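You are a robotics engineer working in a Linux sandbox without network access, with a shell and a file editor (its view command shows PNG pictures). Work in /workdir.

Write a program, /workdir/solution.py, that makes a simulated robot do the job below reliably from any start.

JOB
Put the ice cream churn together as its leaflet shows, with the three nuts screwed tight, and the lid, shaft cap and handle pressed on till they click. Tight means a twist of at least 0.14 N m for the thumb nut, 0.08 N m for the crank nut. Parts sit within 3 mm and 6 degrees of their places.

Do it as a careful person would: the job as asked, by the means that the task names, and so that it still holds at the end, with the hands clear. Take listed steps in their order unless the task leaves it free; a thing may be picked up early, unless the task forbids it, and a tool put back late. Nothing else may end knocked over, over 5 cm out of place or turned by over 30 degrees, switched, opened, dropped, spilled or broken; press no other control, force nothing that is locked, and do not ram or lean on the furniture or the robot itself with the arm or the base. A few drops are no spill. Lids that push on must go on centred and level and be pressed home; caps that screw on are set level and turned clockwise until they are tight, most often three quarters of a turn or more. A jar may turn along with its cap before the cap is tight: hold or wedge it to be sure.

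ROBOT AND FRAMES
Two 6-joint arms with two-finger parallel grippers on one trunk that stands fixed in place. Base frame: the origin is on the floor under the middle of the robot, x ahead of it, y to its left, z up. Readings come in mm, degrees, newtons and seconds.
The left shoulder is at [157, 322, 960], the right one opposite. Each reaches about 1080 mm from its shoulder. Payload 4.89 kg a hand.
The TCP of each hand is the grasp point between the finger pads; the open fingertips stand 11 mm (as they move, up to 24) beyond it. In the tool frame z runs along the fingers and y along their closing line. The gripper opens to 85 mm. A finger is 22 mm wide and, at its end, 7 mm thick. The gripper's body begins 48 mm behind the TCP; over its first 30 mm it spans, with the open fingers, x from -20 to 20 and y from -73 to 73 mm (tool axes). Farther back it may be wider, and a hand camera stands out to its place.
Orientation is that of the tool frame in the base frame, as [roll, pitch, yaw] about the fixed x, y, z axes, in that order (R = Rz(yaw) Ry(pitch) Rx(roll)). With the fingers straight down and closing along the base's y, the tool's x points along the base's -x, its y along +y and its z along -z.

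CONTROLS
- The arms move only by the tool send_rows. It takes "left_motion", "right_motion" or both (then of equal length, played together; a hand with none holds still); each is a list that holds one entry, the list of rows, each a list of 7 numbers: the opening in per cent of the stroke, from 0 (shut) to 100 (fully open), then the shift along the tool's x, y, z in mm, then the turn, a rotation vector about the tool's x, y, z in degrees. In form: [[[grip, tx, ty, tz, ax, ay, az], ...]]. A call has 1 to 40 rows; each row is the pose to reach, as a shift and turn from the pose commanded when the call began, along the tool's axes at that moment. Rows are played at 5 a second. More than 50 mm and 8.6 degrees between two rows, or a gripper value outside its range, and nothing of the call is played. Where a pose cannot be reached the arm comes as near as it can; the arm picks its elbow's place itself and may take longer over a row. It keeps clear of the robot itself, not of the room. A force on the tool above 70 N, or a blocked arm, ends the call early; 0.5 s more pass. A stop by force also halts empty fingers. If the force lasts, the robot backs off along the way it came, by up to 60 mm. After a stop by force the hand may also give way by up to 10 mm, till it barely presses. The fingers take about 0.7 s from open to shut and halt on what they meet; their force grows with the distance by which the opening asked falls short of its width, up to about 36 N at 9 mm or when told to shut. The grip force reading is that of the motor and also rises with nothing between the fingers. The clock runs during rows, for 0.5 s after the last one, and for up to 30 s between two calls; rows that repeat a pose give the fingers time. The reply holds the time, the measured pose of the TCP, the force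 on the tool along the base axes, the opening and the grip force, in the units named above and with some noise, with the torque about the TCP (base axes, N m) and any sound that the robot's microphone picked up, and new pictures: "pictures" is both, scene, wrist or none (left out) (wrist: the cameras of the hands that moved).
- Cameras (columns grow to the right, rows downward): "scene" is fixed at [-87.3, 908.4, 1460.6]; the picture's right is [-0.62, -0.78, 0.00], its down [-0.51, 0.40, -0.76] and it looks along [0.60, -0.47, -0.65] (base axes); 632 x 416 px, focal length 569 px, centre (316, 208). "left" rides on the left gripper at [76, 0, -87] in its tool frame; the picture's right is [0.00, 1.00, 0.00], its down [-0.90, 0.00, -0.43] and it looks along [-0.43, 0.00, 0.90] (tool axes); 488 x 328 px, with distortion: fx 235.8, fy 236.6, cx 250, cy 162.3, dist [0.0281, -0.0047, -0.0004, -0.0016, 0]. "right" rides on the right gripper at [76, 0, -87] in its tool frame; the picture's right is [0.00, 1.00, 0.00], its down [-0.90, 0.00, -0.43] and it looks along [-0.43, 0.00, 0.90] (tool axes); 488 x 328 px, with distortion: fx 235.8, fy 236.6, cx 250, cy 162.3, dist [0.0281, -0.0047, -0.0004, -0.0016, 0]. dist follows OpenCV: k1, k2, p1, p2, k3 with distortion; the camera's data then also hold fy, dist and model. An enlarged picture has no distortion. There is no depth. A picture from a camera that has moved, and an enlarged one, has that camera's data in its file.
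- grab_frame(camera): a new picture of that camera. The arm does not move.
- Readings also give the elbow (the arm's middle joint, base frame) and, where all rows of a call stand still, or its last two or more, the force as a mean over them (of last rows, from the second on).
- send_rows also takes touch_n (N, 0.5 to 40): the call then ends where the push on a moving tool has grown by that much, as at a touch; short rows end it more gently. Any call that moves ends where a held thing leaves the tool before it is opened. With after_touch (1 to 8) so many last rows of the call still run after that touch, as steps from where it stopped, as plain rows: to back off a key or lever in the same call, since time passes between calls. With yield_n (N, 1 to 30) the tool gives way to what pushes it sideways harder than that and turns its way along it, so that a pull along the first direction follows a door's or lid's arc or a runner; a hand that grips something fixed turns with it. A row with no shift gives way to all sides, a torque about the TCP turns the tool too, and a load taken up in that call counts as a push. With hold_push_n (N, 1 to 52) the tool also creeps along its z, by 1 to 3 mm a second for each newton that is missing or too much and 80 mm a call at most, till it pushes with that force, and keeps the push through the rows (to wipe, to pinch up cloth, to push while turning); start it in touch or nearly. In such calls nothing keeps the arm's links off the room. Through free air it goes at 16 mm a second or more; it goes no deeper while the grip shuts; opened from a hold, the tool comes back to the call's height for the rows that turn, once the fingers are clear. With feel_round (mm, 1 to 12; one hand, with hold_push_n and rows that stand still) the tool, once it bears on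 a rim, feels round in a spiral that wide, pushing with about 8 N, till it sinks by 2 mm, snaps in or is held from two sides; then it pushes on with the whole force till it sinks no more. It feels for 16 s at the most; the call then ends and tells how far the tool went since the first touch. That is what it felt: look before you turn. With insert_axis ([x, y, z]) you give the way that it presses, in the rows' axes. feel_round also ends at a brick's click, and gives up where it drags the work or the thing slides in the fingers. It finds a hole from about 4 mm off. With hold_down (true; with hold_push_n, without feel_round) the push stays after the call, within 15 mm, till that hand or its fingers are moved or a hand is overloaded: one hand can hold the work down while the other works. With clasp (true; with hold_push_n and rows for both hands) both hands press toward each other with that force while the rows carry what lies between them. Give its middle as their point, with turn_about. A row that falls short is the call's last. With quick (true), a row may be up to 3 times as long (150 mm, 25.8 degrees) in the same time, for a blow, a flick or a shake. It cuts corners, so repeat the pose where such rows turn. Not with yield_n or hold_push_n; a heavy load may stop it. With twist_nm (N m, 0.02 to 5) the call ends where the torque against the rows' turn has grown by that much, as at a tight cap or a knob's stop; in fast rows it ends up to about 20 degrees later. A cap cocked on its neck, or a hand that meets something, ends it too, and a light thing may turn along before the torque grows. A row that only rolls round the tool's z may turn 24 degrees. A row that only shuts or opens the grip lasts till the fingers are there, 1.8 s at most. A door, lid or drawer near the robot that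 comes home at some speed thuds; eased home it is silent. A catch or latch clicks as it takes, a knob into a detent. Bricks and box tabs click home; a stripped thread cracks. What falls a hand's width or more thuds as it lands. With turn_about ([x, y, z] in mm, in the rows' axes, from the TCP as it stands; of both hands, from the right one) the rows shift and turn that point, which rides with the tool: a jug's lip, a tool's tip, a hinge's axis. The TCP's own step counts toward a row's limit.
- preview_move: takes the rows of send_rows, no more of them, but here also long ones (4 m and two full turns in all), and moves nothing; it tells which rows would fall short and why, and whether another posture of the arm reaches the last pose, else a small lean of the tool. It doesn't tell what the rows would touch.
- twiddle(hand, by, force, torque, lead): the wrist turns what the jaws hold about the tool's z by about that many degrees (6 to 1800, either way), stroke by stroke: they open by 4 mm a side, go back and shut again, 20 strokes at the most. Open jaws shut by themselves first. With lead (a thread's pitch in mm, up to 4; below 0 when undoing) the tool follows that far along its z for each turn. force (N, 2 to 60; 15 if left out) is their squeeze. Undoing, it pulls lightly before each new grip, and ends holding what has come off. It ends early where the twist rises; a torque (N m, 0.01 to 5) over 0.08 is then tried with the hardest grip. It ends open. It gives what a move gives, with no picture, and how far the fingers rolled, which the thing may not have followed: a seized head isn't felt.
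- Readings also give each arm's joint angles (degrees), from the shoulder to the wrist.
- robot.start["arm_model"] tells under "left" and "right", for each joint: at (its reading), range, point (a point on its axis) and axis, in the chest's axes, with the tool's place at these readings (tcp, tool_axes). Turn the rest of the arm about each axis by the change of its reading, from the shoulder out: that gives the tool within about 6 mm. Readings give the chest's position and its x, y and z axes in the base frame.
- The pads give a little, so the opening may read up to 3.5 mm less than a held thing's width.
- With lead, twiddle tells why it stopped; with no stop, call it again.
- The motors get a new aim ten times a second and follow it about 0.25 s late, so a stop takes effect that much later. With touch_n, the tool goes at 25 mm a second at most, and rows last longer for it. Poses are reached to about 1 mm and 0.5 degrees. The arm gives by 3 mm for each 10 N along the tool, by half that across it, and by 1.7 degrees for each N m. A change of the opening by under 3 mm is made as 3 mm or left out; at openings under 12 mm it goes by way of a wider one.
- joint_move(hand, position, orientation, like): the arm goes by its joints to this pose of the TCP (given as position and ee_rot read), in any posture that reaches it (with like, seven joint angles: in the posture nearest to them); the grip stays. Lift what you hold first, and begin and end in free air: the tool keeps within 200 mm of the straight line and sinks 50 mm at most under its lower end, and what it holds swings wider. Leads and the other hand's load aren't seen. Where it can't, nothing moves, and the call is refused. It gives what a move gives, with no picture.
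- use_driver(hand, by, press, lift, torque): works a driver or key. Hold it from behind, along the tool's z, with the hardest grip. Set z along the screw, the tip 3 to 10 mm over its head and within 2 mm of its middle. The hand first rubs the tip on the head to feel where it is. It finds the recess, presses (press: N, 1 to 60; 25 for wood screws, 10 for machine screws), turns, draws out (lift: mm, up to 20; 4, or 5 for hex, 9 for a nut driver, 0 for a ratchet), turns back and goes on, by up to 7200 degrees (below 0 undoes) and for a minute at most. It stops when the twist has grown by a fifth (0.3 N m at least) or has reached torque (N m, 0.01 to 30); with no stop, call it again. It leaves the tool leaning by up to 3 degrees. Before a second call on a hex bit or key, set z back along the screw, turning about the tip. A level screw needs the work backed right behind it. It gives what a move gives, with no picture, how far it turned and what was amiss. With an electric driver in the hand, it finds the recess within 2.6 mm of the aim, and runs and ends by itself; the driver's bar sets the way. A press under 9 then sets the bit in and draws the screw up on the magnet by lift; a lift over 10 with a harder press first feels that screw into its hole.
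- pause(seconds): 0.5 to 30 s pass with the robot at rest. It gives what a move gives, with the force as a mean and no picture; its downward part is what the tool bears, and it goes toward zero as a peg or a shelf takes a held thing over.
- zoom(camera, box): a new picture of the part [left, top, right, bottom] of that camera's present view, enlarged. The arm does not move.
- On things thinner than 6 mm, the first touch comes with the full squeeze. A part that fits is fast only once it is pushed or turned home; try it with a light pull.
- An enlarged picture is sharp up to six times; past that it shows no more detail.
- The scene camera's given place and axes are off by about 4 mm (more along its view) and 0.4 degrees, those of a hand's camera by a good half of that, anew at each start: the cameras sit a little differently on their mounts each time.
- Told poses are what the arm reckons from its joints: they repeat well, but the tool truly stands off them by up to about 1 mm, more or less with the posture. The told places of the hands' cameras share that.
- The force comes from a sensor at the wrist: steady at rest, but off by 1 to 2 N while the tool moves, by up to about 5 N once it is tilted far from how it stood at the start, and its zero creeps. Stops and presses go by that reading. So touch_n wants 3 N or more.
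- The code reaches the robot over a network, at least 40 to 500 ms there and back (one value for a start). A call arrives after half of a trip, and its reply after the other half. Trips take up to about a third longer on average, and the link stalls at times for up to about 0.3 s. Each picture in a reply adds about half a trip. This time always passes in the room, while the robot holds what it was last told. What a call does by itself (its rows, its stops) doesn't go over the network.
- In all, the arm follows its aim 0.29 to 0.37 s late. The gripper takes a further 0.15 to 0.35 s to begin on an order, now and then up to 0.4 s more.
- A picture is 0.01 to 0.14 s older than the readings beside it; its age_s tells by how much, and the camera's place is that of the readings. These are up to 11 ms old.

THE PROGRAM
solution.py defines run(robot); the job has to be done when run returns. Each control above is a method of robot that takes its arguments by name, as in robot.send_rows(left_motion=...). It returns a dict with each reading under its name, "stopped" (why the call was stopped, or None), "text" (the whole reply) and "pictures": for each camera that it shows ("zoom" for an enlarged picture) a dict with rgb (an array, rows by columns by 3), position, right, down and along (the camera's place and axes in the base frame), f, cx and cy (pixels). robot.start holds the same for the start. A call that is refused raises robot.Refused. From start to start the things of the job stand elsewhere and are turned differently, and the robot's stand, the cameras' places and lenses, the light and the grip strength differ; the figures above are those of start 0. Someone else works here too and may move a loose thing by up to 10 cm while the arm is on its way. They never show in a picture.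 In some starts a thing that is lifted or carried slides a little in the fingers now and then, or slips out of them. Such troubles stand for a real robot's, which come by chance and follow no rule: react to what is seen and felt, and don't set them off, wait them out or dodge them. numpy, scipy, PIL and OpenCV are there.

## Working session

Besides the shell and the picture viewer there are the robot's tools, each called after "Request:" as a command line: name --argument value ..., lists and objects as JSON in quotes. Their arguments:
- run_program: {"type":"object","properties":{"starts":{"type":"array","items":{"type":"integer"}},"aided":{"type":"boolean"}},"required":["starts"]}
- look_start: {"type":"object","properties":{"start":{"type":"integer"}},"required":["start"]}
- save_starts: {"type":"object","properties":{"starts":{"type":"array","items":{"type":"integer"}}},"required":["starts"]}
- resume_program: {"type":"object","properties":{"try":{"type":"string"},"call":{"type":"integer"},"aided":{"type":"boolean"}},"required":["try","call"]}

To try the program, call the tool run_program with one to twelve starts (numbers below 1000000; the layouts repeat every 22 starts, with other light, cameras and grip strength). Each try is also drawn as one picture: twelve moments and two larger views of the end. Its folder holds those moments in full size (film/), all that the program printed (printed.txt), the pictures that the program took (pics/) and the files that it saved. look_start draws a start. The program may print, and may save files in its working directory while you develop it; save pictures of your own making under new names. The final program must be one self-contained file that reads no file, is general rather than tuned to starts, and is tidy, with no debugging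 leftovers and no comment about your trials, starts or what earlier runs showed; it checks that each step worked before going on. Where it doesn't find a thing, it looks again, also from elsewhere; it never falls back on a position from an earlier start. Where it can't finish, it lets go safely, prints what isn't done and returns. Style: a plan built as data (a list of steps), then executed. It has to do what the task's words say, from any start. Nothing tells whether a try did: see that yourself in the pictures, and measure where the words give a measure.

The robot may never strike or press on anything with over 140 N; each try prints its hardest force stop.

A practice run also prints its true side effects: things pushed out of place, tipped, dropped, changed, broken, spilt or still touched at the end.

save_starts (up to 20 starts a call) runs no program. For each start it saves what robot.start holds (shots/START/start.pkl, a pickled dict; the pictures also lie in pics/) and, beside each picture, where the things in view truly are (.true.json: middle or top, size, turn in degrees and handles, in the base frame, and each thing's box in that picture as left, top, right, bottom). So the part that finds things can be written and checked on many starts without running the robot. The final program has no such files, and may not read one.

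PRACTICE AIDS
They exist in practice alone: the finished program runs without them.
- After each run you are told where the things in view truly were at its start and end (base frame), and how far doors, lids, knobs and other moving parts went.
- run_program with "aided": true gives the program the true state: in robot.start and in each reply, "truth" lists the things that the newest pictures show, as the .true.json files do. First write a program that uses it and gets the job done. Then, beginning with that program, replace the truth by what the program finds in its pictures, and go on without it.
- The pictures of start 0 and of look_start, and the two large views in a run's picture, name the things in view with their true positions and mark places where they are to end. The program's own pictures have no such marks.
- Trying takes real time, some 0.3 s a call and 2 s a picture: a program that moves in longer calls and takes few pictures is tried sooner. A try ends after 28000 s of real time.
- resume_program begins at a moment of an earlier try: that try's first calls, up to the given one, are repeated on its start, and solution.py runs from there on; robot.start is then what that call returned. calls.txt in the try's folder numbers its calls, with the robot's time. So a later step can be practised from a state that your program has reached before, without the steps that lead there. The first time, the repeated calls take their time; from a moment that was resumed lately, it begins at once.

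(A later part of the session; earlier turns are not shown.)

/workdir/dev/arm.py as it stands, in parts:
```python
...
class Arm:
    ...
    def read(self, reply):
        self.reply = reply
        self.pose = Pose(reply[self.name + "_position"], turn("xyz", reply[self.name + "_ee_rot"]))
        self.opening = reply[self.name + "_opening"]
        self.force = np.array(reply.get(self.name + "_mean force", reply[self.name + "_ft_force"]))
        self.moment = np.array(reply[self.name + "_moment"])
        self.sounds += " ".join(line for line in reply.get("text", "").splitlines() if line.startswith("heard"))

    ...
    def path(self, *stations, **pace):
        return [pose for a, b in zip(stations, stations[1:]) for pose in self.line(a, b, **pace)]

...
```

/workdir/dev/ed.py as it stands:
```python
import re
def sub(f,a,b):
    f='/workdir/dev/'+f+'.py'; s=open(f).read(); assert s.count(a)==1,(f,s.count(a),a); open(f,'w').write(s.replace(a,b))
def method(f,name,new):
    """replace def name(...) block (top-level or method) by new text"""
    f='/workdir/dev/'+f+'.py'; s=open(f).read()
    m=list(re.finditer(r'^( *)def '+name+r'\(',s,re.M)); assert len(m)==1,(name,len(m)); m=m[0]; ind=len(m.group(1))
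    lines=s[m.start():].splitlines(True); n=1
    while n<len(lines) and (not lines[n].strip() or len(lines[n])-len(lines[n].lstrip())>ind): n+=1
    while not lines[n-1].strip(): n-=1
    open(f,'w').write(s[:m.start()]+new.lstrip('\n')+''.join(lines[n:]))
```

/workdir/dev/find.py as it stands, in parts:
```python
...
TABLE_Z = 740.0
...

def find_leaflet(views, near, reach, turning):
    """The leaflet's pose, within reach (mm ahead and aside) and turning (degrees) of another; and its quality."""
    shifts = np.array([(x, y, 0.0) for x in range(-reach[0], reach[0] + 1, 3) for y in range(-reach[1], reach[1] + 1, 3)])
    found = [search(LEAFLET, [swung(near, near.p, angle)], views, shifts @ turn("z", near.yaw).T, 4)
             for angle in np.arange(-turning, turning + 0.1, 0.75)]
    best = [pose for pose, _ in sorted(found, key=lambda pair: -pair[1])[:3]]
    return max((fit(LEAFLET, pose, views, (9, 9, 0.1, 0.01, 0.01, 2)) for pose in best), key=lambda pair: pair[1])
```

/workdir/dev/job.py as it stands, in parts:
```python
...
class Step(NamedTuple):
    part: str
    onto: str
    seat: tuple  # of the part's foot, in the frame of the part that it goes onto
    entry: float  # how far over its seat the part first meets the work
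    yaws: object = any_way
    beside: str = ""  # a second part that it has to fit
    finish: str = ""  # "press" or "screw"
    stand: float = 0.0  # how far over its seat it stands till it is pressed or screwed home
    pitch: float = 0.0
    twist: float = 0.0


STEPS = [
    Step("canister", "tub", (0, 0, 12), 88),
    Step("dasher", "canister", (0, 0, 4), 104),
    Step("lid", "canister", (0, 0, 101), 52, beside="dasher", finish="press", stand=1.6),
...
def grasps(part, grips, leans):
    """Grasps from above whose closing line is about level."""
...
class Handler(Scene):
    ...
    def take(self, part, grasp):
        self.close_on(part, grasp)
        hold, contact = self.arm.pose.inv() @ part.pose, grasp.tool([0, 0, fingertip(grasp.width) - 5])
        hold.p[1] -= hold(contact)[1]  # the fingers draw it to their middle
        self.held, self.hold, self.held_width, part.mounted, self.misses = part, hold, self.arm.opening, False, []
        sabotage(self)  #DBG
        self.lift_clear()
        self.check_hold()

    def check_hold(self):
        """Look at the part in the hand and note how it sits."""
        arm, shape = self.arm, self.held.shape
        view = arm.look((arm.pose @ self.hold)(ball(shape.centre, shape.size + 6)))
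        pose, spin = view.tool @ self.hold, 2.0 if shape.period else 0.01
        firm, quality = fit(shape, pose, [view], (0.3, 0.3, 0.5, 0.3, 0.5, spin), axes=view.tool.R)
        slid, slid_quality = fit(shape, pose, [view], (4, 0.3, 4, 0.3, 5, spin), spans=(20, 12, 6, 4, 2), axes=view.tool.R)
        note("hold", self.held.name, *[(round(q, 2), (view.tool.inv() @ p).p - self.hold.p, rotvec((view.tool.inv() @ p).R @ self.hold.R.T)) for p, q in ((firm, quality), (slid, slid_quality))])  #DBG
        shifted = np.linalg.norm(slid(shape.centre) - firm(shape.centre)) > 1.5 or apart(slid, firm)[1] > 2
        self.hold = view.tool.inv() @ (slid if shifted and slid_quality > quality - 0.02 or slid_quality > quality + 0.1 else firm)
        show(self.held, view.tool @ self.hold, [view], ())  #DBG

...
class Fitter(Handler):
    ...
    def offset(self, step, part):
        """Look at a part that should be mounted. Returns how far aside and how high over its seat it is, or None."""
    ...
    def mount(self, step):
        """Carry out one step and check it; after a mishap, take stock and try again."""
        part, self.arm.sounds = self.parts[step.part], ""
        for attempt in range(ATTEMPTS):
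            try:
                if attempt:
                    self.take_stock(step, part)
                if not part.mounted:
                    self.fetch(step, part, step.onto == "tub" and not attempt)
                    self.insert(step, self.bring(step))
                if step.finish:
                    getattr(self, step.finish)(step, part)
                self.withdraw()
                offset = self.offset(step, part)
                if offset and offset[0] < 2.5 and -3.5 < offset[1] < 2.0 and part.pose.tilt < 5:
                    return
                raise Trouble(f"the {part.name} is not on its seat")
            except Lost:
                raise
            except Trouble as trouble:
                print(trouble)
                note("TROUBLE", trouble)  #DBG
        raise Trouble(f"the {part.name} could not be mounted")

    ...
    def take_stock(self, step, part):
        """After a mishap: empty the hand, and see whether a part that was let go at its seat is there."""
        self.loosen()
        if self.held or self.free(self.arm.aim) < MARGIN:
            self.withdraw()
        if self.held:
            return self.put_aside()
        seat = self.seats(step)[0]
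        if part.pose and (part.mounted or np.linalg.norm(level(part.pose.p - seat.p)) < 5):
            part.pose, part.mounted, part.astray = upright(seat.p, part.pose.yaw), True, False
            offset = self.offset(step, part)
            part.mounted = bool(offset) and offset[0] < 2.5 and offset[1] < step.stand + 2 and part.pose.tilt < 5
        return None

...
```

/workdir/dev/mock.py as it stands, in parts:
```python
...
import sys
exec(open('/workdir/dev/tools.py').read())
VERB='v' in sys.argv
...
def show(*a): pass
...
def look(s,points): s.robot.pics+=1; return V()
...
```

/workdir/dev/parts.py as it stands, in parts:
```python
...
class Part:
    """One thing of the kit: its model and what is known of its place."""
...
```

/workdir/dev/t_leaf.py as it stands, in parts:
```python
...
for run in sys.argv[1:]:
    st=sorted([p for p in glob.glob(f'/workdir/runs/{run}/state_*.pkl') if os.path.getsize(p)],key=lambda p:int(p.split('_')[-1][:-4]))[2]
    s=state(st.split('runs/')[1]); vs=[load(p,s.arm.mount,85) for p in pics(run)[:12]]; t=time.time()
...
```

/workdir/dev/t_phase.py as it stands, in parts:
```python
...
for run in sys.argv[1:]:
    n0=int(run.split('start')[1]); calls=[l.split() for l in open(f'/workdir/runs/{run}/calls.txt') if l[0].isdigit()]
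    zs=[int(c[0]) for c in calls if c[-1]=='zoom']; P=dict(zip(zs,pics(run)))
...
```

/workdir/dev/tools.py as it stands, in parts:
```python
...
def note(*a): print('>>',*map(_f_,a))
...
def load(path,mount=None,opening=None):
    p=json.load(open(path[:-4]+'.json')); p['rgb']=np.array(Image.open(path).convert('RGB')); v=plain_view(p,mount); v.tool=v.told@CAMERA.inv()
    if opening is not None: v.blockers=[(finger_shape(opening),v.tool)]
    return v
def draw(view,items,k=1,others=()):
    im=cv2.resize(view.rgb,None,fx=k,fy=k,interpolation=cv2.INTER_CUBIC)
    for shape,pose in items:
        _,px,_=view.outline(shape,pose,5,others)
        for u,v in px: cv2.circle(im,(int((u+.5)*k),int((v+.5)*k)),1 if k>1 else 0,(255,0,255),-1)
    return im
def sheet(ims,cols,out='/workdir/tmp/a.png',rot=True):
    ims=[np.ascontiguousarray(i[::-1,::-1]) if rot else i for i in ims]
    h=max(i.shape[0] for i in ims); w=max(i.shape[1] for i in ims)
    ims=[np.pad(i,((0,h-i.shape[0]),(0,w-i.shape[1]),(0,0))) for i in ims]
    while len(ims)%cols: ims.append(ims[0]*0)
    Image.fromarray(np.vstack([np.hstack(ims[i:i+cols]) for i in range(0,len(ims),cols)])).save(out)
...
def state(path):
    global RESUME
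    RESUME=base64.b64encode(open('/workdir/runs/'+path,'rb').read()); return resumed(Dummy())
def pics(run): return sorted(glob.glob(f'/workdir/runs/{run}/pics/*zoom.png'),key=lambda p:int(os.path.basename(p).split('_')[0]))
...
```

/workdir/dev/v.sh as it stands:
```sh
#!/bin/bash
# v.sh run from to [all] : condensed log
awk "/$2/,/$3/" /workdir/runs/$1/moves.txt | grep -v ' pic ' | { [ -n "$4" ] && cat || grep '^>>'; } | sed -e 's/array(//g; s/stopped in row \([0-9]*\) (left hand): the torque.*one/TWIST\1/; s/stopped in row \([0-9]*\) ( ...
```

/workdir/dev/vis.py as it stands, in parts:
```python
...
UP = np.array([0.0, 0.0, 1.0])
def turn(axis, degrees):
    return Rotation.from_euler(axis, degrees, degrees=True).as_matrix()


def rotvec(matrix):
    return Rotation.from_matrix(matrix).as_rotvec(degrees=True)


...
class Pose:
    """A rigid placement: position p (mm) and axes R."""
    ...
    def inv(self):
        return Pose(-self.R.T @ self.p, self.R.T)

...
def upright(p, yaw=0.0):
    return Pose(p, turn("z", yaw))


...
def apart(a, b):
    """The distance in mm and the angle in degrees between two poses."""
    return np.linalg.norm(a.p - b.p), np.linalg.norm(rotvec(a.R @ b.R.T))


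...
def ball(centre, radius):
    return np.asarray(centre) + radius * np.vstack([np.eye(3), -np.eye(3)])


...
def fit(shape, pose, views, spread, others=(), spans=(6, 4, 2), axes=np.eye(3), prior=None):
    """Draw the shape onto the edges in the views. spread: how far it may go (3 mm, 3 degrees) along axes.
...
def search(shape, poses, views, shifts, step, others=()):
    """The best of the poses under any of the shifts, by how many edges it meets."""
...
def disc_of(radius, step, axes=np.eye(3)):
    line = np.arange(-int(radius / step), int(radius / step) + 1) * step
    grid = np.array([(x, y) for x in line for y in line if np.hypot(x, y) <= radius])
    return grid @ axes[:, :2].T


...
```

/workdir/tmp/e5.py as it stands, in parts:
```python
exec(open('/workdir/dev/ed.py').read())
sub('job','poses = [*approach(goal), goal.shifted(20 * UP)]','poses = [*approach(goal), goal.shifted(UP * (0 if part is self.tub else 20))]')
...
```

```bash
cd /workdir; python3 - <<'E'
import cv2,glob,numpy as np
r='runs/029_start118/'
ims=[cv2.imread(glob.glob(r+f'fit_{k:03d}_*')[0]) for k in (72,80,81,88)]
ims=[cv2.resize(i,None,fx=400/i.shape[0],fy=400/i.shape[0]) for i in ims]
cv2.imwrite('tmp/a.png',np.vstack([np.hstack(ims[:2]),np.hstack(ims[2:])]))
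E
W=190 dev/v.sh 029_start118 'mount the small' 'TROUBLE' all | grep '^#' | sed -n '10,52p' | awk '{ $1="";$3="";$4="";$5=""; print}' | grep -v ' 2 p ' | cut -c1-170 | head -32
```

```text
 466    1 p [ 575.9 538.6 1000.4] r 16 e [-0.1 -0. 0.2] [ 0.2 -0.1 0.2] F [0.2 0.6 0. ] M [-0.09 0.02 0.01] w 0 14.8
 467    1 p [576. 538.6 993.1] r 15 e [ 0. -0. -0.1] [-0.3 0.2 -0.3] F [-0.3 1. -0.1] M [-0.14 -0.05 0.02] w 0 14.8
 468    6 {'touch_n': 4.0} p [576.1 538.6 984.5] r 16 e [ 0.1 -0. 0.3] [ 0.2 -0.1 0.2] F [-0.5 0.6 -0.5] M [-0.1 -0.08 0.02] w 0 14.8
 469    21 {'touch_n': 4} p [576.4 539. 980.5] r 16 e [ 0.4 0.4 -0.1] [ 0.2 -0.1 0.2] F [-0.5 0.5 0.3] M [-0.08 -0.05 0.02] w 0 14.8 stop4 touch
 470    19 {'touch_n': 10} p [576.3 538.9 980.5] r 16 e [ 0.3 0.3 -0.1] [ 0.2 -0.1 0.2] F [-0.3 0.6 0.7] M [-0.1 -0.05 0.02] w 0 14.8 stop4 touch
 472    20 {'touch_n': 4} p [576.3 538.6 980.6] r 21 e [ 0.4 -0.1 0.1] [ 0.2 -0. 0.1] F [-0.2 0.5 0.7] M [-0.12 -0.03 0.01] w 0 14.8 stop3 touch
 473    19 {'touch_n': 10} p [576.3 538.6 980.6] r 21 e [ 0.4 -0.1 0.1] [ 0.2 -0. 0.1] F [-0.3 0.7 1.3] M [-0.15 0.03 0. ] w 0 14.8 stop4 touch
 474    3 p [575.9 538.7 982.4] r 11 e [-0.2 0.2 -0.1] [ 0.2 -0.1 0.4] F [0. 0.5 0. ] M [-0.08 -0.01 0. ] w 0 14.8
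 475    20 {'touch_n': 4} p [576.5 538.6 980.7] r 11 e [0.4 0.1 0. ] [ 0.2 -0.1 0.4] F [-0.5 0.6 0.1] M [-0.11 -0.1 0.02] w 0 14.8 stop4 touch
 476    19 {'touch_n': 10} p [576.5 538.5 980.7] r 11 e [ 0.4 -0. 0. ] [ 0.2 -0.1 0.4] F [-0.4 0.8 0.3] M [-0.12 -0.1 0.01] w 0 14.8 stop4 touch
 478    20 {'touch_n': 4} p [576.5 538.2 980.6] r 16 e [-0.9 -0.4 -0. ] [ 0. -0.3 0.1] F [-1.9 1.4 0.2] M [-0.18 0.11 0.02] w 0 14.8 stop4 touch
 479    19 {'touch_n': 10} p [576.7 538.2 980.5] r 16 e [-0.7 -0.4 0.1] [-0.1 -0.1 0.1] F [-1.3 1. 0.5] M [-0.18 0.01 0.02] w 0 14.8 stop4 touch
 481    20 {'touch_n': 4} p [576.3 539.7 980.5] r 21 e [-0.3 -0.2 -0.1] [ 0. -0.1 0.1] F [-0.8 -0.6 0.2] M [-0.05 -0.08 0.04] w 0 14.8 stop4 touch
 482    19 {'touch_n': 10} p [576.3 539.7 980.5] r 21 e [-0.3 -0.2 -0.1] [ 0. -0.1 0.1] F [-0.4 -0.7 0.4] M [-0.04 -0.01 0.03] w 0 14.8 stop4 touch
 483    3 p [575.4 540.1 982.2] r 10 e [ 0. 0.4 -0.4] [-0.1 -0.1 0.1] F [-0.4 1.1 -0.1] M [-0.15 -0.07 0.01] w 0 14.8
 484    20 {'touch_n': 4} p [575.4 539.5 977.8] r 11 e [ 0. -0.2 -0. ] [-0.1 -0.1 0.2] F [-0.8 0.1 0.6] M [-0.18 -0.03 0.03] w 0 14.8 stop4 touch
 485    18 {'touch_n': 10} p [575.2 539. 977.3] r 11 e [-0.2 -0.7 0.1] [-0.1 -0.1 0.2] F [-0.2 -0.4 0.4] M [-0.17 -0.02 0.02] w 0 14.8 stop4 touch
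 487    19 {'touch_n': 4} p [574.3 538.4 966.9] r 16 e [-0.3 -0.2 -0. ] [ 0.2 -0.1 0.2] F [-0.8 0. 0.1] M [-0.21 -0.04 0.02] w 0 14.8 stop7 touch
 488    14 {'touch_n': 10} p [574. 538.4 965.7] r 16 e [-0.6 -0.2 -0. ] [ 0.1 -0.2 0.2] F [-1.5 -1.3 0.2] M [-0.22 -0.04 0.03] w 0 14.8 stop4 touch
 490    14 {'touch_n': 4} p [574.5 538.6 966.6] r 21 e [-0.7 1.1 -0.1] [0.2 0.1 0.2] F [-3.3 0.9 0.9] M [-0.03 0.01 -0.01] w 0 14.8 stop3 touch
 491    14 {'touch_n': 10} p [574.6 538.5 966.4] r 21 e [-0.6 1. -0.1] [0.4 0.2 0.2] F [-3.4 0.9 0.4] M [-0.05 -0.07 -0.01] w 0 14.8 stop4 touch
 492    3 p [575.7 538.3 968.6] r 11 e [-1.1 1. 0.1] [ 0.3 -0.2 0.2] F [-4.2 2. 0.5] M [-0.08 -0.03 0.01] w 0 14.8
 493    15 {'touch_n': 4} p [576. 538.1 966.9] r 11 e [-0.8 0.8 -0. ] [ 0.4 -0.1 0.1] F [-3. 1.4 0.1] M [-0.08 0. 0.01] w 0 14.8 stop3 touch
 494    14 {'touch_n': 10} p [576. 538. 966.8] r 11 e [-0.8 0.7 0.1] [ 0.4 -0. 0.1] F [-2.9 2. 0.9] M [-0.09 0.07 0.02] w 0 14.8 stop4 touch
 496    15 {'touch_n': 4} p [577.8 539.2 965.7] r 16 e [-0.8 -0.4 -0.1] [0.2 0.3 0.3] F [-2.7 -0.7 -1.2] M [-0.09 -0.02 0.03] w 0 14.8 stop3 touch
 497    14 {'touch_n': 10} p [577.3 539.6 965.2] r 16 e [-1.3 0. 0. ] [0. 0. 0.2] F [-3.3 -0.9 0.8] M [-0.1 0.03 0.02] w 0 14.8 stop4 touch
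 499    14 {'touch_n': 4} p [575.8 541. 965.5] r 20 e [-1.5 -0.2 -0.1] [ 0.5 -0.3 -0.1] F [-2.6 -0.8 -1. ] M [-0.01 -0.04 0.01] w 0 14.8 stop3 touch
 500    13 {'touch_n': 10} p [576. 541.1 965.3] r 21 e [-1.3 -0.1 -0. ] [ 0.7 -0.1 -0.1] F [-2.7 -0.8 -1. ] M [ 0.01 -0.05 0. ] w 0 14.8 stop4 touch
 501    3 p [575. 541.7 967.4] r 10 e [-0.6 0.4 0.1] [0.2 0.1 0. ] F [-3.1 0.8 0. ] M [-0.18 0.12 0.02] w 0 14.8
 502    14 {'touch_n': 4} p [574.8 541.7 966.1] r 10 e [-0.8 0.4 -0. ] [ 0.3 -0. 0. ] F [-2.6 -0.1 -0.7] M [0.01 0.03 0.04] w 0 14.8 stop3 touch
 503    14 {'touch_n': 10} p [574.4 541.7 965.8] r 10 e [-1.2 0.4 0.1] [ 0.4 -0.1 0.1] F [-2.7 0.2 0. ] M [0.03 0. 0.05] w 0 14.8 stop4 touch
 505    14 {'touch_n': 4} p [573.8 541.6 965. ] r 16 e [-0. 1.2 -0.1] [ 0.4 -0.1 0.2] F [-2. 2.8 -2.5] M [-0.07 -0.01 0.01] w 0 14.8 stop3 touch
```

View /workdir/tmp/a.png

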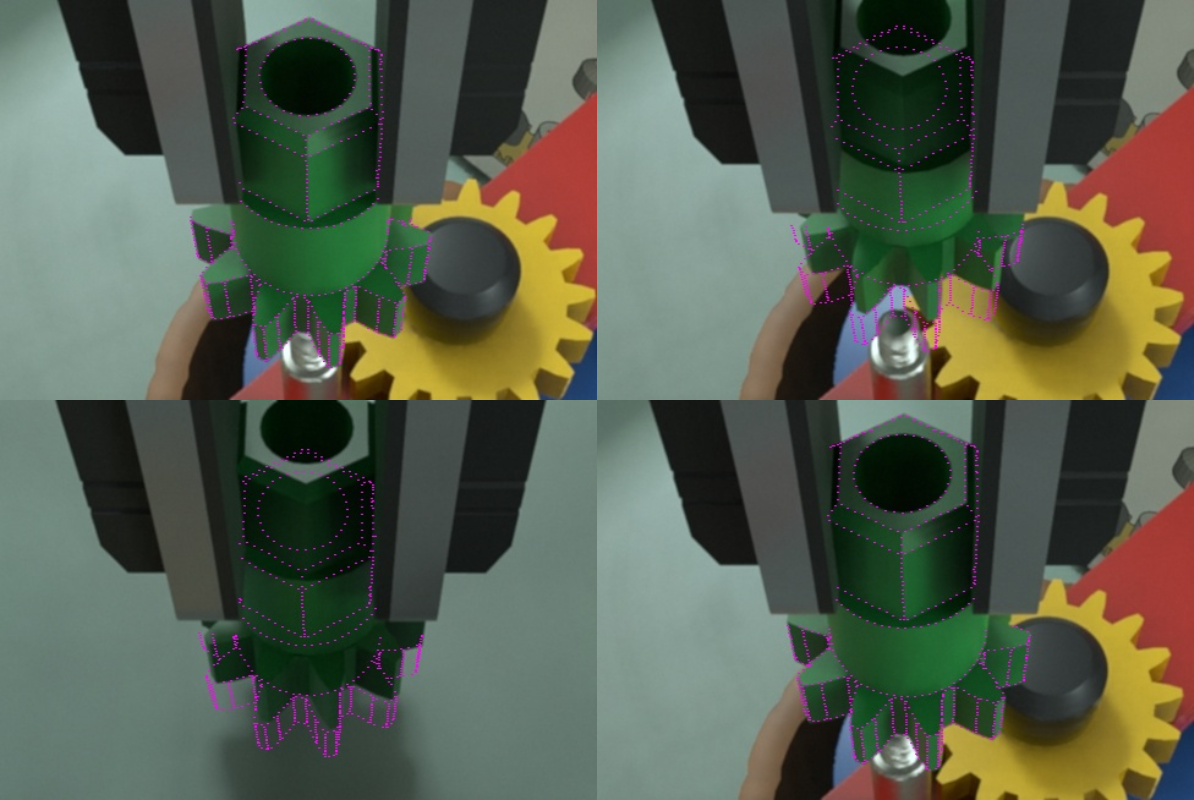

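```bash
cd /workdir; grep -h '>> hold' runs/02[5-9]_*/moves.txt -H | sed 's/array(//g; s/runs.//; s/.moves.txt:>> hold//; s/  */ /g' | python3 -c "
import sys,re
n=0
for l in sys.stdin:
    q=re.findall(r'\((\d\.\d+), \[(.*?)\]\), \[(.*?)\]',l); n+=1
    if len(q)==2:
        b=[float(x) for x in q[1][1].split(',')]; r=[float(x) for x in q[1][2].split(',')]
        if max(float(q[0][0]),float(q[1][0]))<.5 or max(map(abs,b))>2.6 or abs(r[1])>2.5: print(l.split('(')[0],q[0][0],q[1][0],b,r[1])
print(n)
"; sed -n '/^def search/,/^def best_turn/p' dev/vis.py; sed -n '/^def fit/,/^def /p' dev/vis.py
```

```text
025_start107 small gear  0.39 0.38 [-0.14, -0.08, -0.1] -0.05
025_start107 small gear  0.39 0.4 [-0.16, 0.01, 0.57] 0.29
025_start109 large gear  0.36 0.73 [0.77, -0.0, -1.05] 8.9
025_start109 large gear  0.4 0.71 [0.53, -0.01, -0.65] 5.41
025_start109 large gear  0.33 0.45 [0.82, -0.02, -0.21] 7.37
025_start109 large gear  0.23 0.2 [-0.18, 0.04, -0.31] -3.13
025_start109 large gear  0.34 0.73 [0.85, -0.01, -0.84] 9.3
025_start109 large gear  0.38 0.72 [0.66, -0.0, -0.76] 7.04
025_start109 large gear  0.38 0.74 [0.84, 0.01, -0.84] 7.61
025_start109 small gear  0.38 0.41 [0.47, 0.17, -0.59] -0.24
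025_start109 small gear  0.44 0.44 [0.25, -0.01, -0.38] -0.04
025_start111 crank  0.65 0.86 [-0.19, -0.05, 0.1] -3.22
025_start111 crank  0.61 0.79 [0.51, -0.0, -0.11] 2.97
025_start111 crank  0.57 0.78 [-0.02, -0.01, 0.12] 2.7
025_start111 crank  0.63 0.78 [0.45, -0.03, -0.23] 3.34
026_start107 large gear  0.24 0.77 [0.76, -0.02, -4.39] 0.14
026_start110 large gear  0.15 0.18 [-1.21, 0.06, 1.42] -4.07
029_start115 canister  0.26 0.75 [-2.07, 0.04, 5.33] 3.32
029_start115 dasher  0.47 0.59 [3.14, -0.09, -3.16] 0.35
029_start116 lid  0.33 0.9 [0.26, 0.05, 5.2] 0.22
029_start116 first thumb nut  0.3 0.65 [1.51, 0.02, 1.58] 6.74
029_start116 second thumb nut  0.31 0.67 [1.66, 0.04, 0.36] 3.02
029_start116 handle  0.31 0.36 [-4.99, 0.14, 2.8] -7.88
029_start117 second thumb nut  0.18 0.49 [0.26, -0.03, 3.76] 7.57
029_start117 crank  0.61 0.88 [-0.25, 0.07, 0.16] -4.27
029_start118 second thumb nut  0.2 0.5 [2.09, 0.24, 0.88] 6.66
029_start118 small gear  0.18 0.24 [-3.88, 0.31, 2.24] -5.11
029_start118 small gear  0.16 0.19 [-1.37, 0.0, 3.1] -0.99
029_start118 handle  0.21 0.44 [1.84, -0.02, 0.29] 3.54
029_start118 handle  0.41 0.6 [-0.82, 0.15, 0.86] -3.63
029_start119 dasher  0.64 0.66 [0.3, 0.04, -2.75] -0.8
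595
def search(shape, poses, views, shifts, step, others=()):
    """The best of the poses under any of the shifts, by how many edges it meets."""
    best = (-1.0, poses[0])
    for pose in poses:
        total, count = np.zeros(len(shifts)), 0
        for view in views:
            scale = view.scale(pose(shape.centre))
            blur = int(np.clip(round(0.5 * step / scale), 1, 6))
            points, _, normals = view.outline(shape, pose, max(3, shape.size / scale / 12), others)
            if len(points) < 6:
                continue
            total += view.edge_match(view.project(points[None] + shifts[:, None]), normals, blur).sum(1)
            count += len(points)
        if count and total.max() / count > best[0]:
            best = (total.max() / count, pose.shifted(shifts[np.argmax(total)]))
    return best[1], best[0]


def best_turn(shape, pose, views, limit, others=()):
def fit(shape, pose, views, spread, others=(), spans=(6, 4, 2), axes=np.eye(3), prior=None):
    """Draw the shape onto the edges in the views. spread: how far it may go (3 mm, 3 degrees) along axes.

    Returns the pose and the share of its edges that the pictures confirm."""
    prior = prior or pose
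    both = np.kron(np.eye(2), axes)
    stiffness = both @ np.diag(1 / np.square(np.array(spread, float))) @ both.T
    quality = 0.0
    for span in spans:
        outlines = [(view, local_outline(view, shape, pose, others)) for view in views]
        outlines = [(view, outline) for view, outline in outlines if len(outline[0]) > 8]
        if not outlines:
            return pose, 0.0
        for _ in range(4):
            hessian = stiffness.copy()
            gradient = stiffness @ np.r_[prior.p - pose.p, rotvec(prior.R @ pose.R.T)]
            matches = []
            for view, outline in outlines:
                rows, _, offsets, weights, strength = edge_terms(view, shape, pose, outline, span)
                hessian += (rows.T * weights) @ rows * 0.25
                gradient += (rows.T * weights) @ offsets * 0.25
                matches.append(strength * (np.abs(offsets) < 1.3))
            pose = nudged(pose, np.linalg.solve(hessian, gradient))
            quality = float(np.concatenate(matches).mean())
    return pose, quality


def preference(shape, a, b, views, others):
```

```bash
cd /workdir; cat dev/tools.py | cut -c1-220; ls runs/029_start118/pics | head -5; ls runs/029_start118/pics | wc -l; grep -n -B3 'hold small gear (0.18' runs/029_start118/moves.txt | cut -c1-100
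```

```text
import json,glob,sys,pickle,time,os,base64
from PIL import Image
os.makedirs('/workdir/tmp/cwd',exist_ok=True); os.chdir('/workdir/tmp/cwd'); open('moves.txt','w')
for _f in ('vis','parts','find','arm','dbg','job'): exec(compile(open(f'/workdir/dev/{_f}.py').read(),_f,'exec'))
def note(*a): print('>>',*map(_f_,a))
_f_=lambda v: f'{v:.2f}' if isinstance(v,(float,np.floating)) else str(v)
def load(path,mount=None,opening=None):
    p=json.load(open(path[:-4]+'.json')); p['rgb']=np.array(Image.open(path).convert('RGB')); v=plain_view(p,mount); v.tool=v.told@CAMERA.inv()
    if opening is not None: v.blockers=[(finger_shape(opening),v.tool)]
    return v
def draw(view,items,k=1,others=()):
    im=cv2.resize(view.rgb,None,fx=k,fy=k,interpolation=cv2.INTER_CUBIC)
    for shape,pose in items:
        _,px,_=view.outline(shape,pose,5,others)
        for u,v in px: cv2.circle(im,(int((u+.5)*k),int((v+.5)*k)),1 if k>1 else 0,(255,0,255),-1)
    return im
def sheet(ims,cols,out='/workdir/tmp/a.png',rot=True):
    ims=[np.ascontiguousarray(i[::-1,::-1]) if rot else i for i in ims]
    h=max(i.shape[0] for i in ims); w=max(i.shape[1] for i in ims)
    ims=[np.pad(i,((0,h-i.shape[0]),(0,w-i.shape[1]),(0,0))) for i in ims]
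    while len(ims)%cols: ims.append(ims[0]*0)
    Image.fromarray(np.vstack([np.hstack(ims[i:i+cols]) for i in range(0,len(ims),cols)])).save(out)
NAME={'churn tub':'tub','churn canister':'canister','churn dasher':'dasher','gear bridge':'bridge','churn crank':'crank','canister lid':'lid','crank handle':'handle'}
def truth_pose(t):
    n=NAME.get(t['name'],t['name']); p=np.array(t['centre'][:2]+[740.]); a=t['yaw']
    if n=='dasher': a-=90; p-=7.2*heading(a)
    if n=='crank': p-=31*heading(a)
    if n=='small gear': a+=90
    if n=='handle': return n,Pose(np.array(t['centre'])+[0,0,.4],turn('z',a-102)@turn('y',82))@Pose([0,0,-18.5])
    return n,upright(p,a)
class Dummy: start=None
def state(path):
    global RESUME
    RESUME=base64.b64encode(open('/workdir/runs/'+path,'rb').read()); return resumed(Dummy())
def pics(run): return sorted(glob.glob(f'/workdir/runs/{run}/pics/*zoom.png'),key=lambda p:int(os.path.basename(p).split('_')[0]))
def unkeep(path):
    d=pickle.load(open(path if path[0]=='/' else '/workdir/runs/'+path,'rb')); vs=[]
    for q in d['views']:
        cam=_dec(q['cam']); v=View(dict(rgb=cv2.imdecode(q['jpg'],1),f=q['f'],cx=q['centre'][0]+.5,cy=q['centre'][1]+.5,position=cam.p,right=cam.R[:,0],down=cam.R[:,1],along=cam.R[:,2]))
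        v.tool=_dec(q['tool']); v.blockers=[(finger_shape(q['opening']),v.tool)]; vs.append(v)
    s=Fitter.__new__(Fitter); s.parts={k:Part(k) for k in d['parts']}; s.tub=s.parts['tub']; s.held=None
    for k,(p,m,a) in d['parts'].items(): s.parts[k].pose,s.parts[k].mounted,s.parts[k].astray=_dec(p),m,a
    s.hue,s.table,s.leaflet=d['hue'],_dec(d['table']),_dec(d['leaflet'])
    return s,vs,d
def layout(n):
    seen={}; out={}
    for c in('scene','left','right'):
        for t in json.load(open(f'/workdir/shots/{n%22}/pics/000_{c}.true.json'))['things']: seen[t['name'],tuple(t['centre'])]=t
    for t in seen.values():
        name,pose=truth_pose(t)
        if name=='thumb nut': name='second thumb nut' if 'first thumb nut' in out else 'first thumb nut'
        if name in SEARCH_ORDER: out[name]=pose
    return out
000_left.json
000_left.png
000_right.json
000_right.png
000_scene.json
420
791-# 543 t 1131.7 l 1 {'quick': True} p [ 572.9  537.6 1002. ] r 15 e [ 1.  -0.9 -0.8] [ 0.2 -0.   
792->> bring 0.73 [-0.11 -0.02 -0.02] 0.11 
793->>   pic 79
794:>> hold small gear (0.18, array([0.12, 0.18, 0.18]), array([ 0.1 , -0.17, -1.31])) (0.24, array(
```

```bash
cd /workdir; cat > tmp/e.py <<'E'
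exec(open('/workdir/dev/ed.py').read())
sub('find','def find_leaflet(','''def in_hand(shape, pose, view):
    """The pose of a held part, which may have slid or turned between the fingers since it was at this one."""
    axes, spin = view.tool.R, 2.0 if shape.period else 0.01

    def slid_from(start, spans):
        return fit(shape, start, [view], (4, 0.3, 4, 0.3, 5, spin), spans=spans, axes=axes)

    firm, quality = fit(shape, pose, [view], (0.3, 0.3, 0.5, 0.3, 0.5, spin), axes=axes)
    slid, slid_quality = slid_from(pose, (20, 12, 6, 4, 2))
    if max(quality, slid_quality) < 0.6:
        shifts, pivot = disc_of(11, 1.0) @ axes[:, [0, 2, 1]].T, Pose(view.tool(UP * 15), axes)
        starts = [search(shape, [pivot @ Pose(R=turn("y", angle)) @ pivot.inv() @ pose], [view], shifts, 1.5)[0]
                  for angle in range(-16, 17, 4)]
        far, far_quality = max((slid_from(start, (8, 6, 4, 2, 2)) for start in starts), key=lambda pair: pair[1])
        if far_quality > max(quality, slid_quality) + 0.06:
            slid, slid_quality = far, far_quality
    note("hold", *[(round(q, 2), axes.T @ (p.p - pose.p), axes.T @ rotvec(p.R @ pose.R.T)) for p, q in ((firm, quality), (slid, slid_quality))])  #DBG
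    shifted = np.linalg.norm(slid(shape.centre) - firm(shape.centre)) > 1.5 or apart(slid, firm)[1] > 2
    return slid if shifted and slid_quality > quality - 0.02 or slid_quality > quality + 0.1 else firm


def find_leaflet(''')
method('job','check_hold','''
    def check_hold(self):
        """Look at the part in the hand and note how it sits."""
        arm, shape = self.arm, self.held.shape
        view = arm.look((arm.pose @ self.hold)(ball(shape.centre, shape.size + 9)))
        self.hold = view.tool.inv() @ in_hand(shape, view.tool @ self.hold, view)
        show(self.held, view.tool @ self.hold, [view], ())  #DBG
''')
sub('job','''    twist: float = 0.0

''','''    twist: float = 0.0
    play: float = 2.5  # how far aside of its seat it may stand

''')
sub('job','Step("dasher", "canister", (0, 0, 4), 104),','Step("dasher", "canister", (0, 0, 4), 104, play=4),')
sub('job','if offset and offset[0] < 2.5 and -3.5','if offset and offset[0] < step.play and -3.5')
sub('job','bool(offset) and offset[0] < 2.5 and','bool(offset) and offset[0] < step.play and')
E
python3 tmp/e.py; sed -n '/^def disc_of/,/^def /p' dev/vis.py | head -8
cat > dev/t_hold.py <<'E'
import sys,re
exec(open('/workdir/dev/tools.py').read())
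ims=[]
for run in sorted(glob.glob('/workdir/runs/02[5-9]_*')):
    if not os.path.exists(run+'/moves.txt') or '027' in run or '028' in run: continue
    L=open(run+'/moves.txt').read().splitlines(); calls=[l.split() for l in open(run+'/calls.txt') if l[0].isdigit()]
    zs=[int(c[0]) for c in calls if c[3]=='zoom']; P=None
    for i,l in enumerate(L):
        m=re.match(r'>> hold (.*?) \((\d\.\d+), .*?\((\d\.\d+), ',l)
        if not m or max(float(m[2]),float(m[3]))>=.52: continue
        j=max(k for k in range(i) if L[k].startswith('#')); n=int(L[j].split()[1])+1+any('bring' in x for x in L[j:i])
        P=P or pics(run.split('/')[-1]); st=state(run.split('/')[-1]+'/'+sorted((os.path.basename(p) for p in glob.glob(run+'/state_*')),key=lambda s:int(s[6:-4]))[-1])
        op=float(re.search(r' w [\d.]+ ([\d.]+)',L[j])[1]); v=load(P[zs.index(n)],st.arm.mount,op); part=Part(m[1]); part.pose=upright([0,0,TABLE_Z+50])
        if part.kind=='crank' : continue
        gs=[g for g in grasps(part,[part.grip],[0]) if g.line<max(part.shape.period,1)]; t=time.process_time()
        import io,contextlib
        res=[]
        for g in gs:
            with contextlib.redirect_stdout(io.StringIO()) as o: pose=in_hand(part.shape,v.tool@g.tool.inv(),v)
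            res.append((fit(part.shape,pose,[v],(.01,)*6,spans=(2,))[1],o.getvalue().replace('array','').strip(),pose))
        q,txt,pose=max(res,key=lambda r:r[0]); print(run[-8:],m[1],m[2],m[3],'->',re.sub(' +',' ',txt),round((time.process_time()-t)/len(gs),1))
        ims.append(cv2.resize(draw(v,[(part.shape,pose)]),None,fx=.55,fy=.55,interpolation=cv2.INTER_AREA))
sheet(ims,4)
E
python3 dev/t_hold.py
```

```text
def disc_of(radius, step, axes=np.eye(3)):
    line = np.arange(-int(radius / step), int(radius / step) + 1) * step
    grid = np.array([(x, y) for x in line for y in line if np.hypot(x, y) <= radius])
    return grid @ axes[:, :2].T


def calibrate(shape, pose, views):Traceback (most recent call last):
  File "/workdir/dev/t_hold.py", line 13, in <module>
    op=float(re.search(r' w [\d.]+ ([\d.]+)',L[j])[1]); v=load(P[zs.index(n)],st.arm.mount,op); part=Part(m[1]); part.pose=upright([0,0,TABLE_Z+50])
                                                                 ~~~~~~~~^^^
ValueError: 466 is not in list
```

```bash
cd /workdir; sed -n 462,468p runs/025_start107/calls.txt; grep -n '^# 46[2-7] ' runs/025_start107/moves.txt | cut -c1-80; grep -A3 '^# 465 ' runs/025_start107/moves.txt | cut -c1-100
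```

```text
462 890.0 s send_rows
463 891.9 s send_rows
464 893.2 s send_rows
465 893.4 s zoom
466 898.1 s send_rows
467 898.3 s zoom
468 898.8 s zoom
634:# 463 t 890.0 l 12 {'touch_n': 5} p [631.  223.  791.4] r -8 e [-0.1  0.1  0
635:# 464 t 891.9 l 2  p [631.  223.  791.4] r -8 e [-0.1  0.1  0.1] [-0.2  0.1 
637:# 465 t 893.2 l 2  p [631.2 223.1 805.1] r -8 e [ 0.1  0.2 -0.2] [-0.2  0.1 
640:# 467 t 898.1 l 16 {'quick': True} p [ 593.   -69.7 1003.3] r -20 e [-1.1  0
# 465 t 893.2 l 2  p [631.2 223.1 805.1] r -8 e [ 0.1  0.2 -0.2] [-0.2  0.1 -0. ] F [-0.3  0.   0. ]
>> hold small gear (0.39, array([-0.1 , -0.07, -0.12]), array([-0.03,  0.  , -0.51])) (0.38, array([
>>   pic 75
# 467 t 898.1 l 16 {'quick': True} p [ 593.   -69.7 1003.3] r -20 e [-1.1  0.1  0.4] [-0.1 -0.   0.1
```

```bash
cd /workdir; sed -i "s/n=int(L\[j\].split()\[1\])+1+any/n=int(L[j].split()[1])+any/" dev/t_hold.py; sed -i 's/disc_of(11, 1.0) @ axes\[:, \[0, 2, 1\]\].T/disc_of(11, 1.0, axes[:, [0, 2]])/' dev/find.py; python3 dev/t_hold.py
```

```text
start107 small gear 0.39 0.38 -> >> hold (0.71, ([-0.28, -0.01, -0.08]), ([-0.13, -0.09, -0.78])) (0.71, ([-0.34, -0.01, 0.04]), ([-0.13, -0.08, -0.78])) 1.5
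start107 small gear 0.39 0.4 -> >> hold (0.7, ([-0.28, -0.03, 0.03]), ([-0.1 , -0.04, -0.73])) (0.7, ([-0.42, -0.03, 0.31]), ([-0.1 , 0.04, -0.73])) 1.5
start109 large gear 0.33 0.45 -> >> hold (0.36, ([ 0.35, -0.14, -0.06]), ([-0.04, 0.08, 0. ])) (0.77, ([ 1.66, -0.16, -0.63]), ([-0.09, 11.05, 0.03])) 0.4
start109 large gear 0.23 0.2 -> >> hold (0.22, ([ 0.29, -0.15, -0.33]), ([ 0.03, -0.04, -0.03])) (0.76, ([ 2.37, -0.17, -1.67]), ([ 0.1 , 18.34, 0.04])) 2.4
start109 small gear 0.38 0.41 -> >> hold (0.72, ([ 0.18, -0.18, -0.07]), ([0.01, 0.06, 0.53])) (0.72, ([ 0.24, -0.18, -0.18]), ([0.01, 0.03, 0.53])) 1.7
start109 small gear 0.44 0.44 -> >> hold (0.73, ([ 0.23, -0.2 , -0.16]), ([0.03, 0.04, 0.54])) (0.72, ([ 0.32, -0.21, -0.32]), ([0.04, 0. , 0.56])) 1.8
start110 large gear 0.15 0.18 -> >> hold (0.16, ([-0.2 , -0.29, -0.03]), ([0.01, 0.1 , 0.47])) (0.72, ([-1.21, 0.13, -8.63]), ([-0.02, 0.27, 0.25])) 2.3
start116 handle 0.31 0.36 -> >> hold (0.26, ([0.05, 0.05, 0.1 ]), ([ 0.01, -0.05, 0. ])) (0.34, ([-2.52, -0.01, 6.29]), ([-0.02, 3.58, 0. ])) 0.8
start117 second thumb nut 0.18 0.49 -> >> hold (0.17, ([-0.05, -0. , -0.13]), ([-0.01, 0.07, -0. ])) (0.67, ([ 0.14, -0. , 2.04]), ([0.02, 0.19, 0. ])) 0.1
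start118 second thumb nut 0.2 0.5 -> >> hold (0.19, ([-0.06, 0.15, -0.12]), ([0.03, 0.04, 0. ])) (0.67, ([1.5 , 0.24, 1.17]), ([-0.03, 1.03, -0. ])) 0.7
start118 small gear 0.18 0.24 -> >> hold (0.19, ([-0.32, -0.01, -0.23]), ([-0.03, 0.27, 0.71])) (0.65, ([-5.13, 0.1 , -1.59]), ([0.06, 0.04, 0.28])) 2.1
start118 small gear 0.16 0.19 -> >> hold (0.14, ([-0.17, -0.06, -0.03]), ([0.05, 0.06, 0.29])) (0.65, ([-4.73, 0.2 , -1.4 ]), ([0.02, 1.02, 0.09])) 2.1
start118 crank nut 0.17 0.5 -> >> hold (0.16, ([ 0.2 , -0.22, 0.22]), ([-0. , -0.06, 0. ])) (0.5, ([0.77, 0.09, 0.81]), ([ 0.04, -0.09, 0. ])) 0.8
start118 handle 0.21 0.44 -> >> hold (0.14, ([-0.06, -0.06, -0.08]), ([-0.02, 0.07, 0. ])) (0.31, ([ 9.3 , 0.22, -6.68]), ([0.07, 6.93, 0. ])) 0.9
```

View /workdir/tmp/a.png

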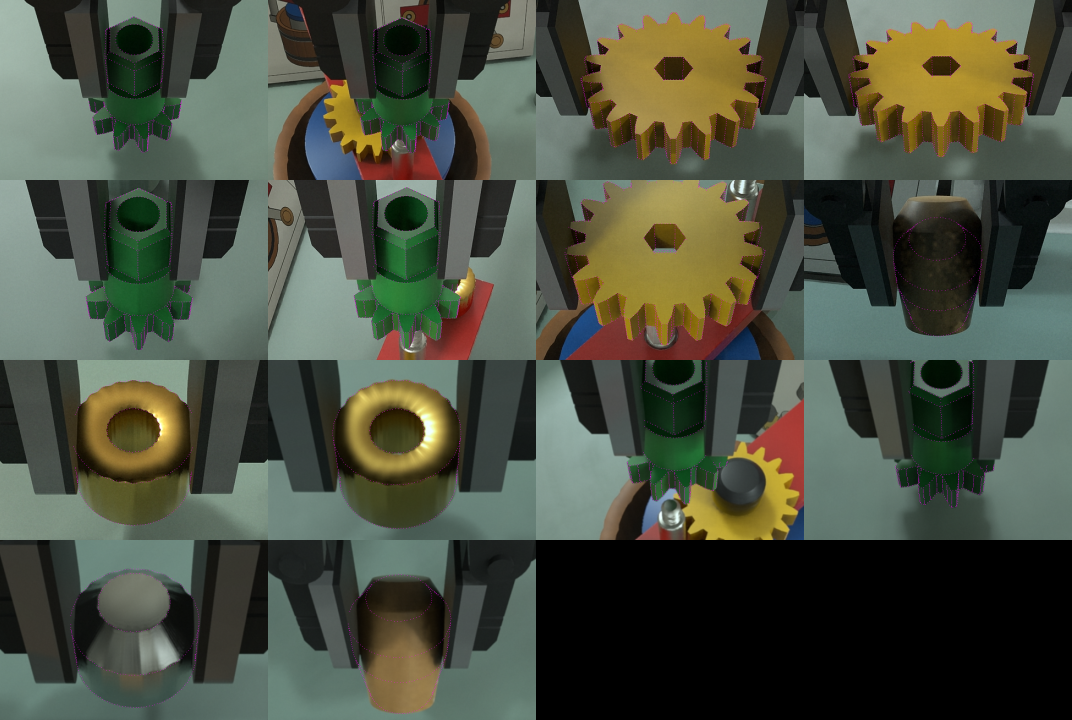

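```bash
cd /workdir; cat > dev/c.sh <<'E'
#!/bin/bash
# c.sh run from to : notes only, inserts folded
W=${W:-140} /workdir/dev/v.sh $1 "$2" "$3" | grep -v '^colour\|^review\|^phase\|^stroke\|^tighten\|^leaflet\|^rival\|^press\|^top\|^countersink' | awk '/^insert/{n++; for(i=1;i<=NF;i++) if($i ~ /^\[/){k=i;break}; if(n<12) printf "%s/%s:%s ", $(k-3),$(k-2),$(k-1); next} {if(n){print ""; n=0}; print}' | sed 's/moved.*//' 
E
chmod +x dev/c.sh; dev/c.sh 029_start115 'mount the canister' 'mount the dasher'; dev/c.sh 029_start117 'mount the small' 'mount the crank '
```

```text
===== mount the canister call 27 real 108 cpu 21
shunt canister righting_ways 0.00 71.80 90 -10 10.00 -> 0.00 True 10.00
measure canister 0.81 [929.7 168.16 739.92] -0.62 0.00 
take canister 70.00 [-0.51 -0. 0.19] -10 
hold canister (0.76, [-0. , 0.25, 0.06]), [0.01, 0.35, 0. ])) (0.75, [0.18, 0.24, 0.09]), [0.01, 0.47, 0. ]))
TROUBLE the canister slipped out of the fingers
scrutinise canister 0.67 3 [877.5 102.43 775.27] 89.79 
shunt canister righting_ways 89.79 71.80 -89.60 80 9.79 -> 28.00 False 52.00
measure canister 0.88 [884.84 153.1 775.4 ] -157.82 89.77 
shunt canister righting_ways 89.77 71.80 -269.60 -90 0.23 -> 90.00 True 0.00
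measure canister 0.84 [884.64 154.57 775.83] 102.78 91.04 
take canister 70.30 [ 0.19 -0.03 0.29] -90 
hold canister (0.87, [0.17, 0.04, 0.06]), [-0. , -0.03, -0. ])) (0.85, [ 0.41, 0.01, -0.19]), [-0. , -0.15, -0. ]))
hold canister (0.26, [0.09, 0.02, 0.35]), [-0. , 0.01, -0. ])) (0.75, [-2.07, 0.04, 5.33]), [-0.02, 3.32, -0. ]))
shunt canister righting_ways 90.00 71.80 -89.60 50 40.00 -> 0.00 True 50.00
measure canister 0.84 [ 597.65 -149.13 775.6 ] 77.51 89.95 
take canister 70.00 [0.6 0.19 0.88] 50 
hold canister (0.73, [-0.41, 0.1 , 0.66]), [ 0.14, -0.22, 0. ])) (0.75, [-1.95, 0.12, -0.78]), [ 0.07, -1.59, 0. ]))
hold canister (0.73, [-0.23, -0.08, 0.34]), [-0.03, -0. , -0. ])) (0.73, [-0.15, -0.05, 0.77]), [-0.08, 0.19, -0. ]))
measure tub 0.87 [773.98 54.93 740.3 ] 52.49 0.00 
measure canister 0.80 [ 543.04 -127.74 740.22] -160.40 0.00 
take canister 70.00 [-0.42 -0.33 0.15] 0 
hold canister (0.77, [ 0.2 , 0.15, -0.2 ]), [ 0.01, 0.18, -0. ])) (0.77, [ 0.38, 0.15, -0.3 ]), [ 0.01, 0.26, -0. ]))
bring 0.86 [-0.38 0.31 -0.01] -0.02 
hold canister (0.66, [ 0.29, 0.17, -0.24]), [-0.14, 0.09, -0. ])) (0.69, [ 0.94, 0.29, -0.42]), [-0.18, 0.39, 0. ]))
0/4:6.56 0/10:6.36 1/4:6.36 1/10:6.36 2/4:6.66 2/10:6.66 3/4:6.36 3/10:6.36 4/4:6.56 4/10:6.46 5/4:6.46 
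TROUBLE the canister does not go onto its seat
TROUBLE the canister slipped out of the fingers
scrutinise canister 0.63 3 [ 522.95 -153.33 794.07] 0.10 
measure tub 0.85 [774.1 55.32 740.13] 52.66 0.01 
measure canister 0.84 [ 522.43 -152.92 740.32] -3.07 0.28 
take canister 71.60 [ 0.92 -0.16 0.15] 0 
hold canister (0.74, [ 0.07, 0.1 , -0.31]), [ 0.04, -0.04, -0. ])) (0.74, [ 0.11, 0.1 , -0.38]), [ 0.05, -0.03, -0. ]))
bring 0.86 [-0.39 -0.27 0.07] -0.14 
hold canister (0.87, [ 0.11, -0.11, 0.24]), [ 0.01, 0.01, -0. ])) (0.87, [ 0.16, -0.1 , 0.36]), [ 0.01, 0.06, -0. ]))
0/4:0.56 
measure tub 0.89 [773.64 55.02 739.94] 52.53 0.01 
measure canister 0.85 [773.04 55.06 752.18] 29.91 0.19 
offset canister 0.85 [-0.6 0.04 0.23] 0.19
===== mount the dasher call 204 real 672 cpu 82
===== mount the small gear call 541 real 1821 cpu 256
measure tub 0.80 [674.38 -8.29 738.59] 46.56 0.03 
measure bridge 0.85 [674.18 -7.69 877.09] -133.40 0.23 
measure large gear 0.81 [674.53 -6.92 887.02] 14.65 0.03 
measure small gear 0.69 [538.23 -98.84 740.26] 88.50 0.00 
take small gear 0.00 [ 0.42 0.34 -0.14] 0 
TROUBLE the fingers missed the small gear
scrutinise small gear 0.78 3 [587.42 -52.22 760.26] 0.09 
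shunt small gear righting_ways 0.09 15 30 -40 40.00 -> 0.00 True 40.00
measure small gear 0.81 [587.37 -52.6 739.54] 84.66 0.09 
take small gear 14.70 [0.19 0.98 0.72] -40 
hold small gear (0.8, [ 0.43, -0.25, -0.76]), [ 0.09, 0.12, -0.46])) (0.8, [ 0.61, -0.26, -1.07]), [ 0.1 , 0.2 , -0.45]))
hold small gear (0.83, [ 0.09, -0.02, -0.11]), [0.1 , 0.11, 0.04])) (0.82, [ 0.13, -0.02, -0.18]), [0.1 , 0.16, 0.04]))
measure tub 0.84 [674.41 -8.39 739.49] 46.23 0.03 
measure bridge 0.84 [674.43 -7.8 878.12] -133.42 0.23 
measure large gear 0.82 [674.43 -7.22 888.6 ] -5.35 0.02 
measure small gear 0.78 [477.52 -27.91 740.15] 79.63 0.01 
take small gear 14.70 [ 0.4 0.13 -0.13] 0 
hold small gear (0.73, [-0.43, -0.06, -0.24]), [ 0.06, -0.04, 0. ])) (0.74, [-0.47, -0.06, -0.17]), [ 0.06, -0.04, 0. ]))
bring 0.88 [ 0.18 0. -0.02] 0.41 
hold small gear (0.76, [ 0.07, -0.01, -0.14]), [ 0.02, -0.03, -0.01])) (0.77, [ 0.1 , -0.01, -0.2 ]), [ 0.02, -0.05, -0.01]))
0/4:-0.82 
measure tub 0.83 [674.18 -8.3 740.06] 46.19 0.03 
measure small gear 0.70 [650.3 -33. 888.91] 14.38 0.10 
offset small gear 0.70 [0.17 0.08 0.09] 0.10
===== mount the crank call 615 real 2023 cpu 315
```

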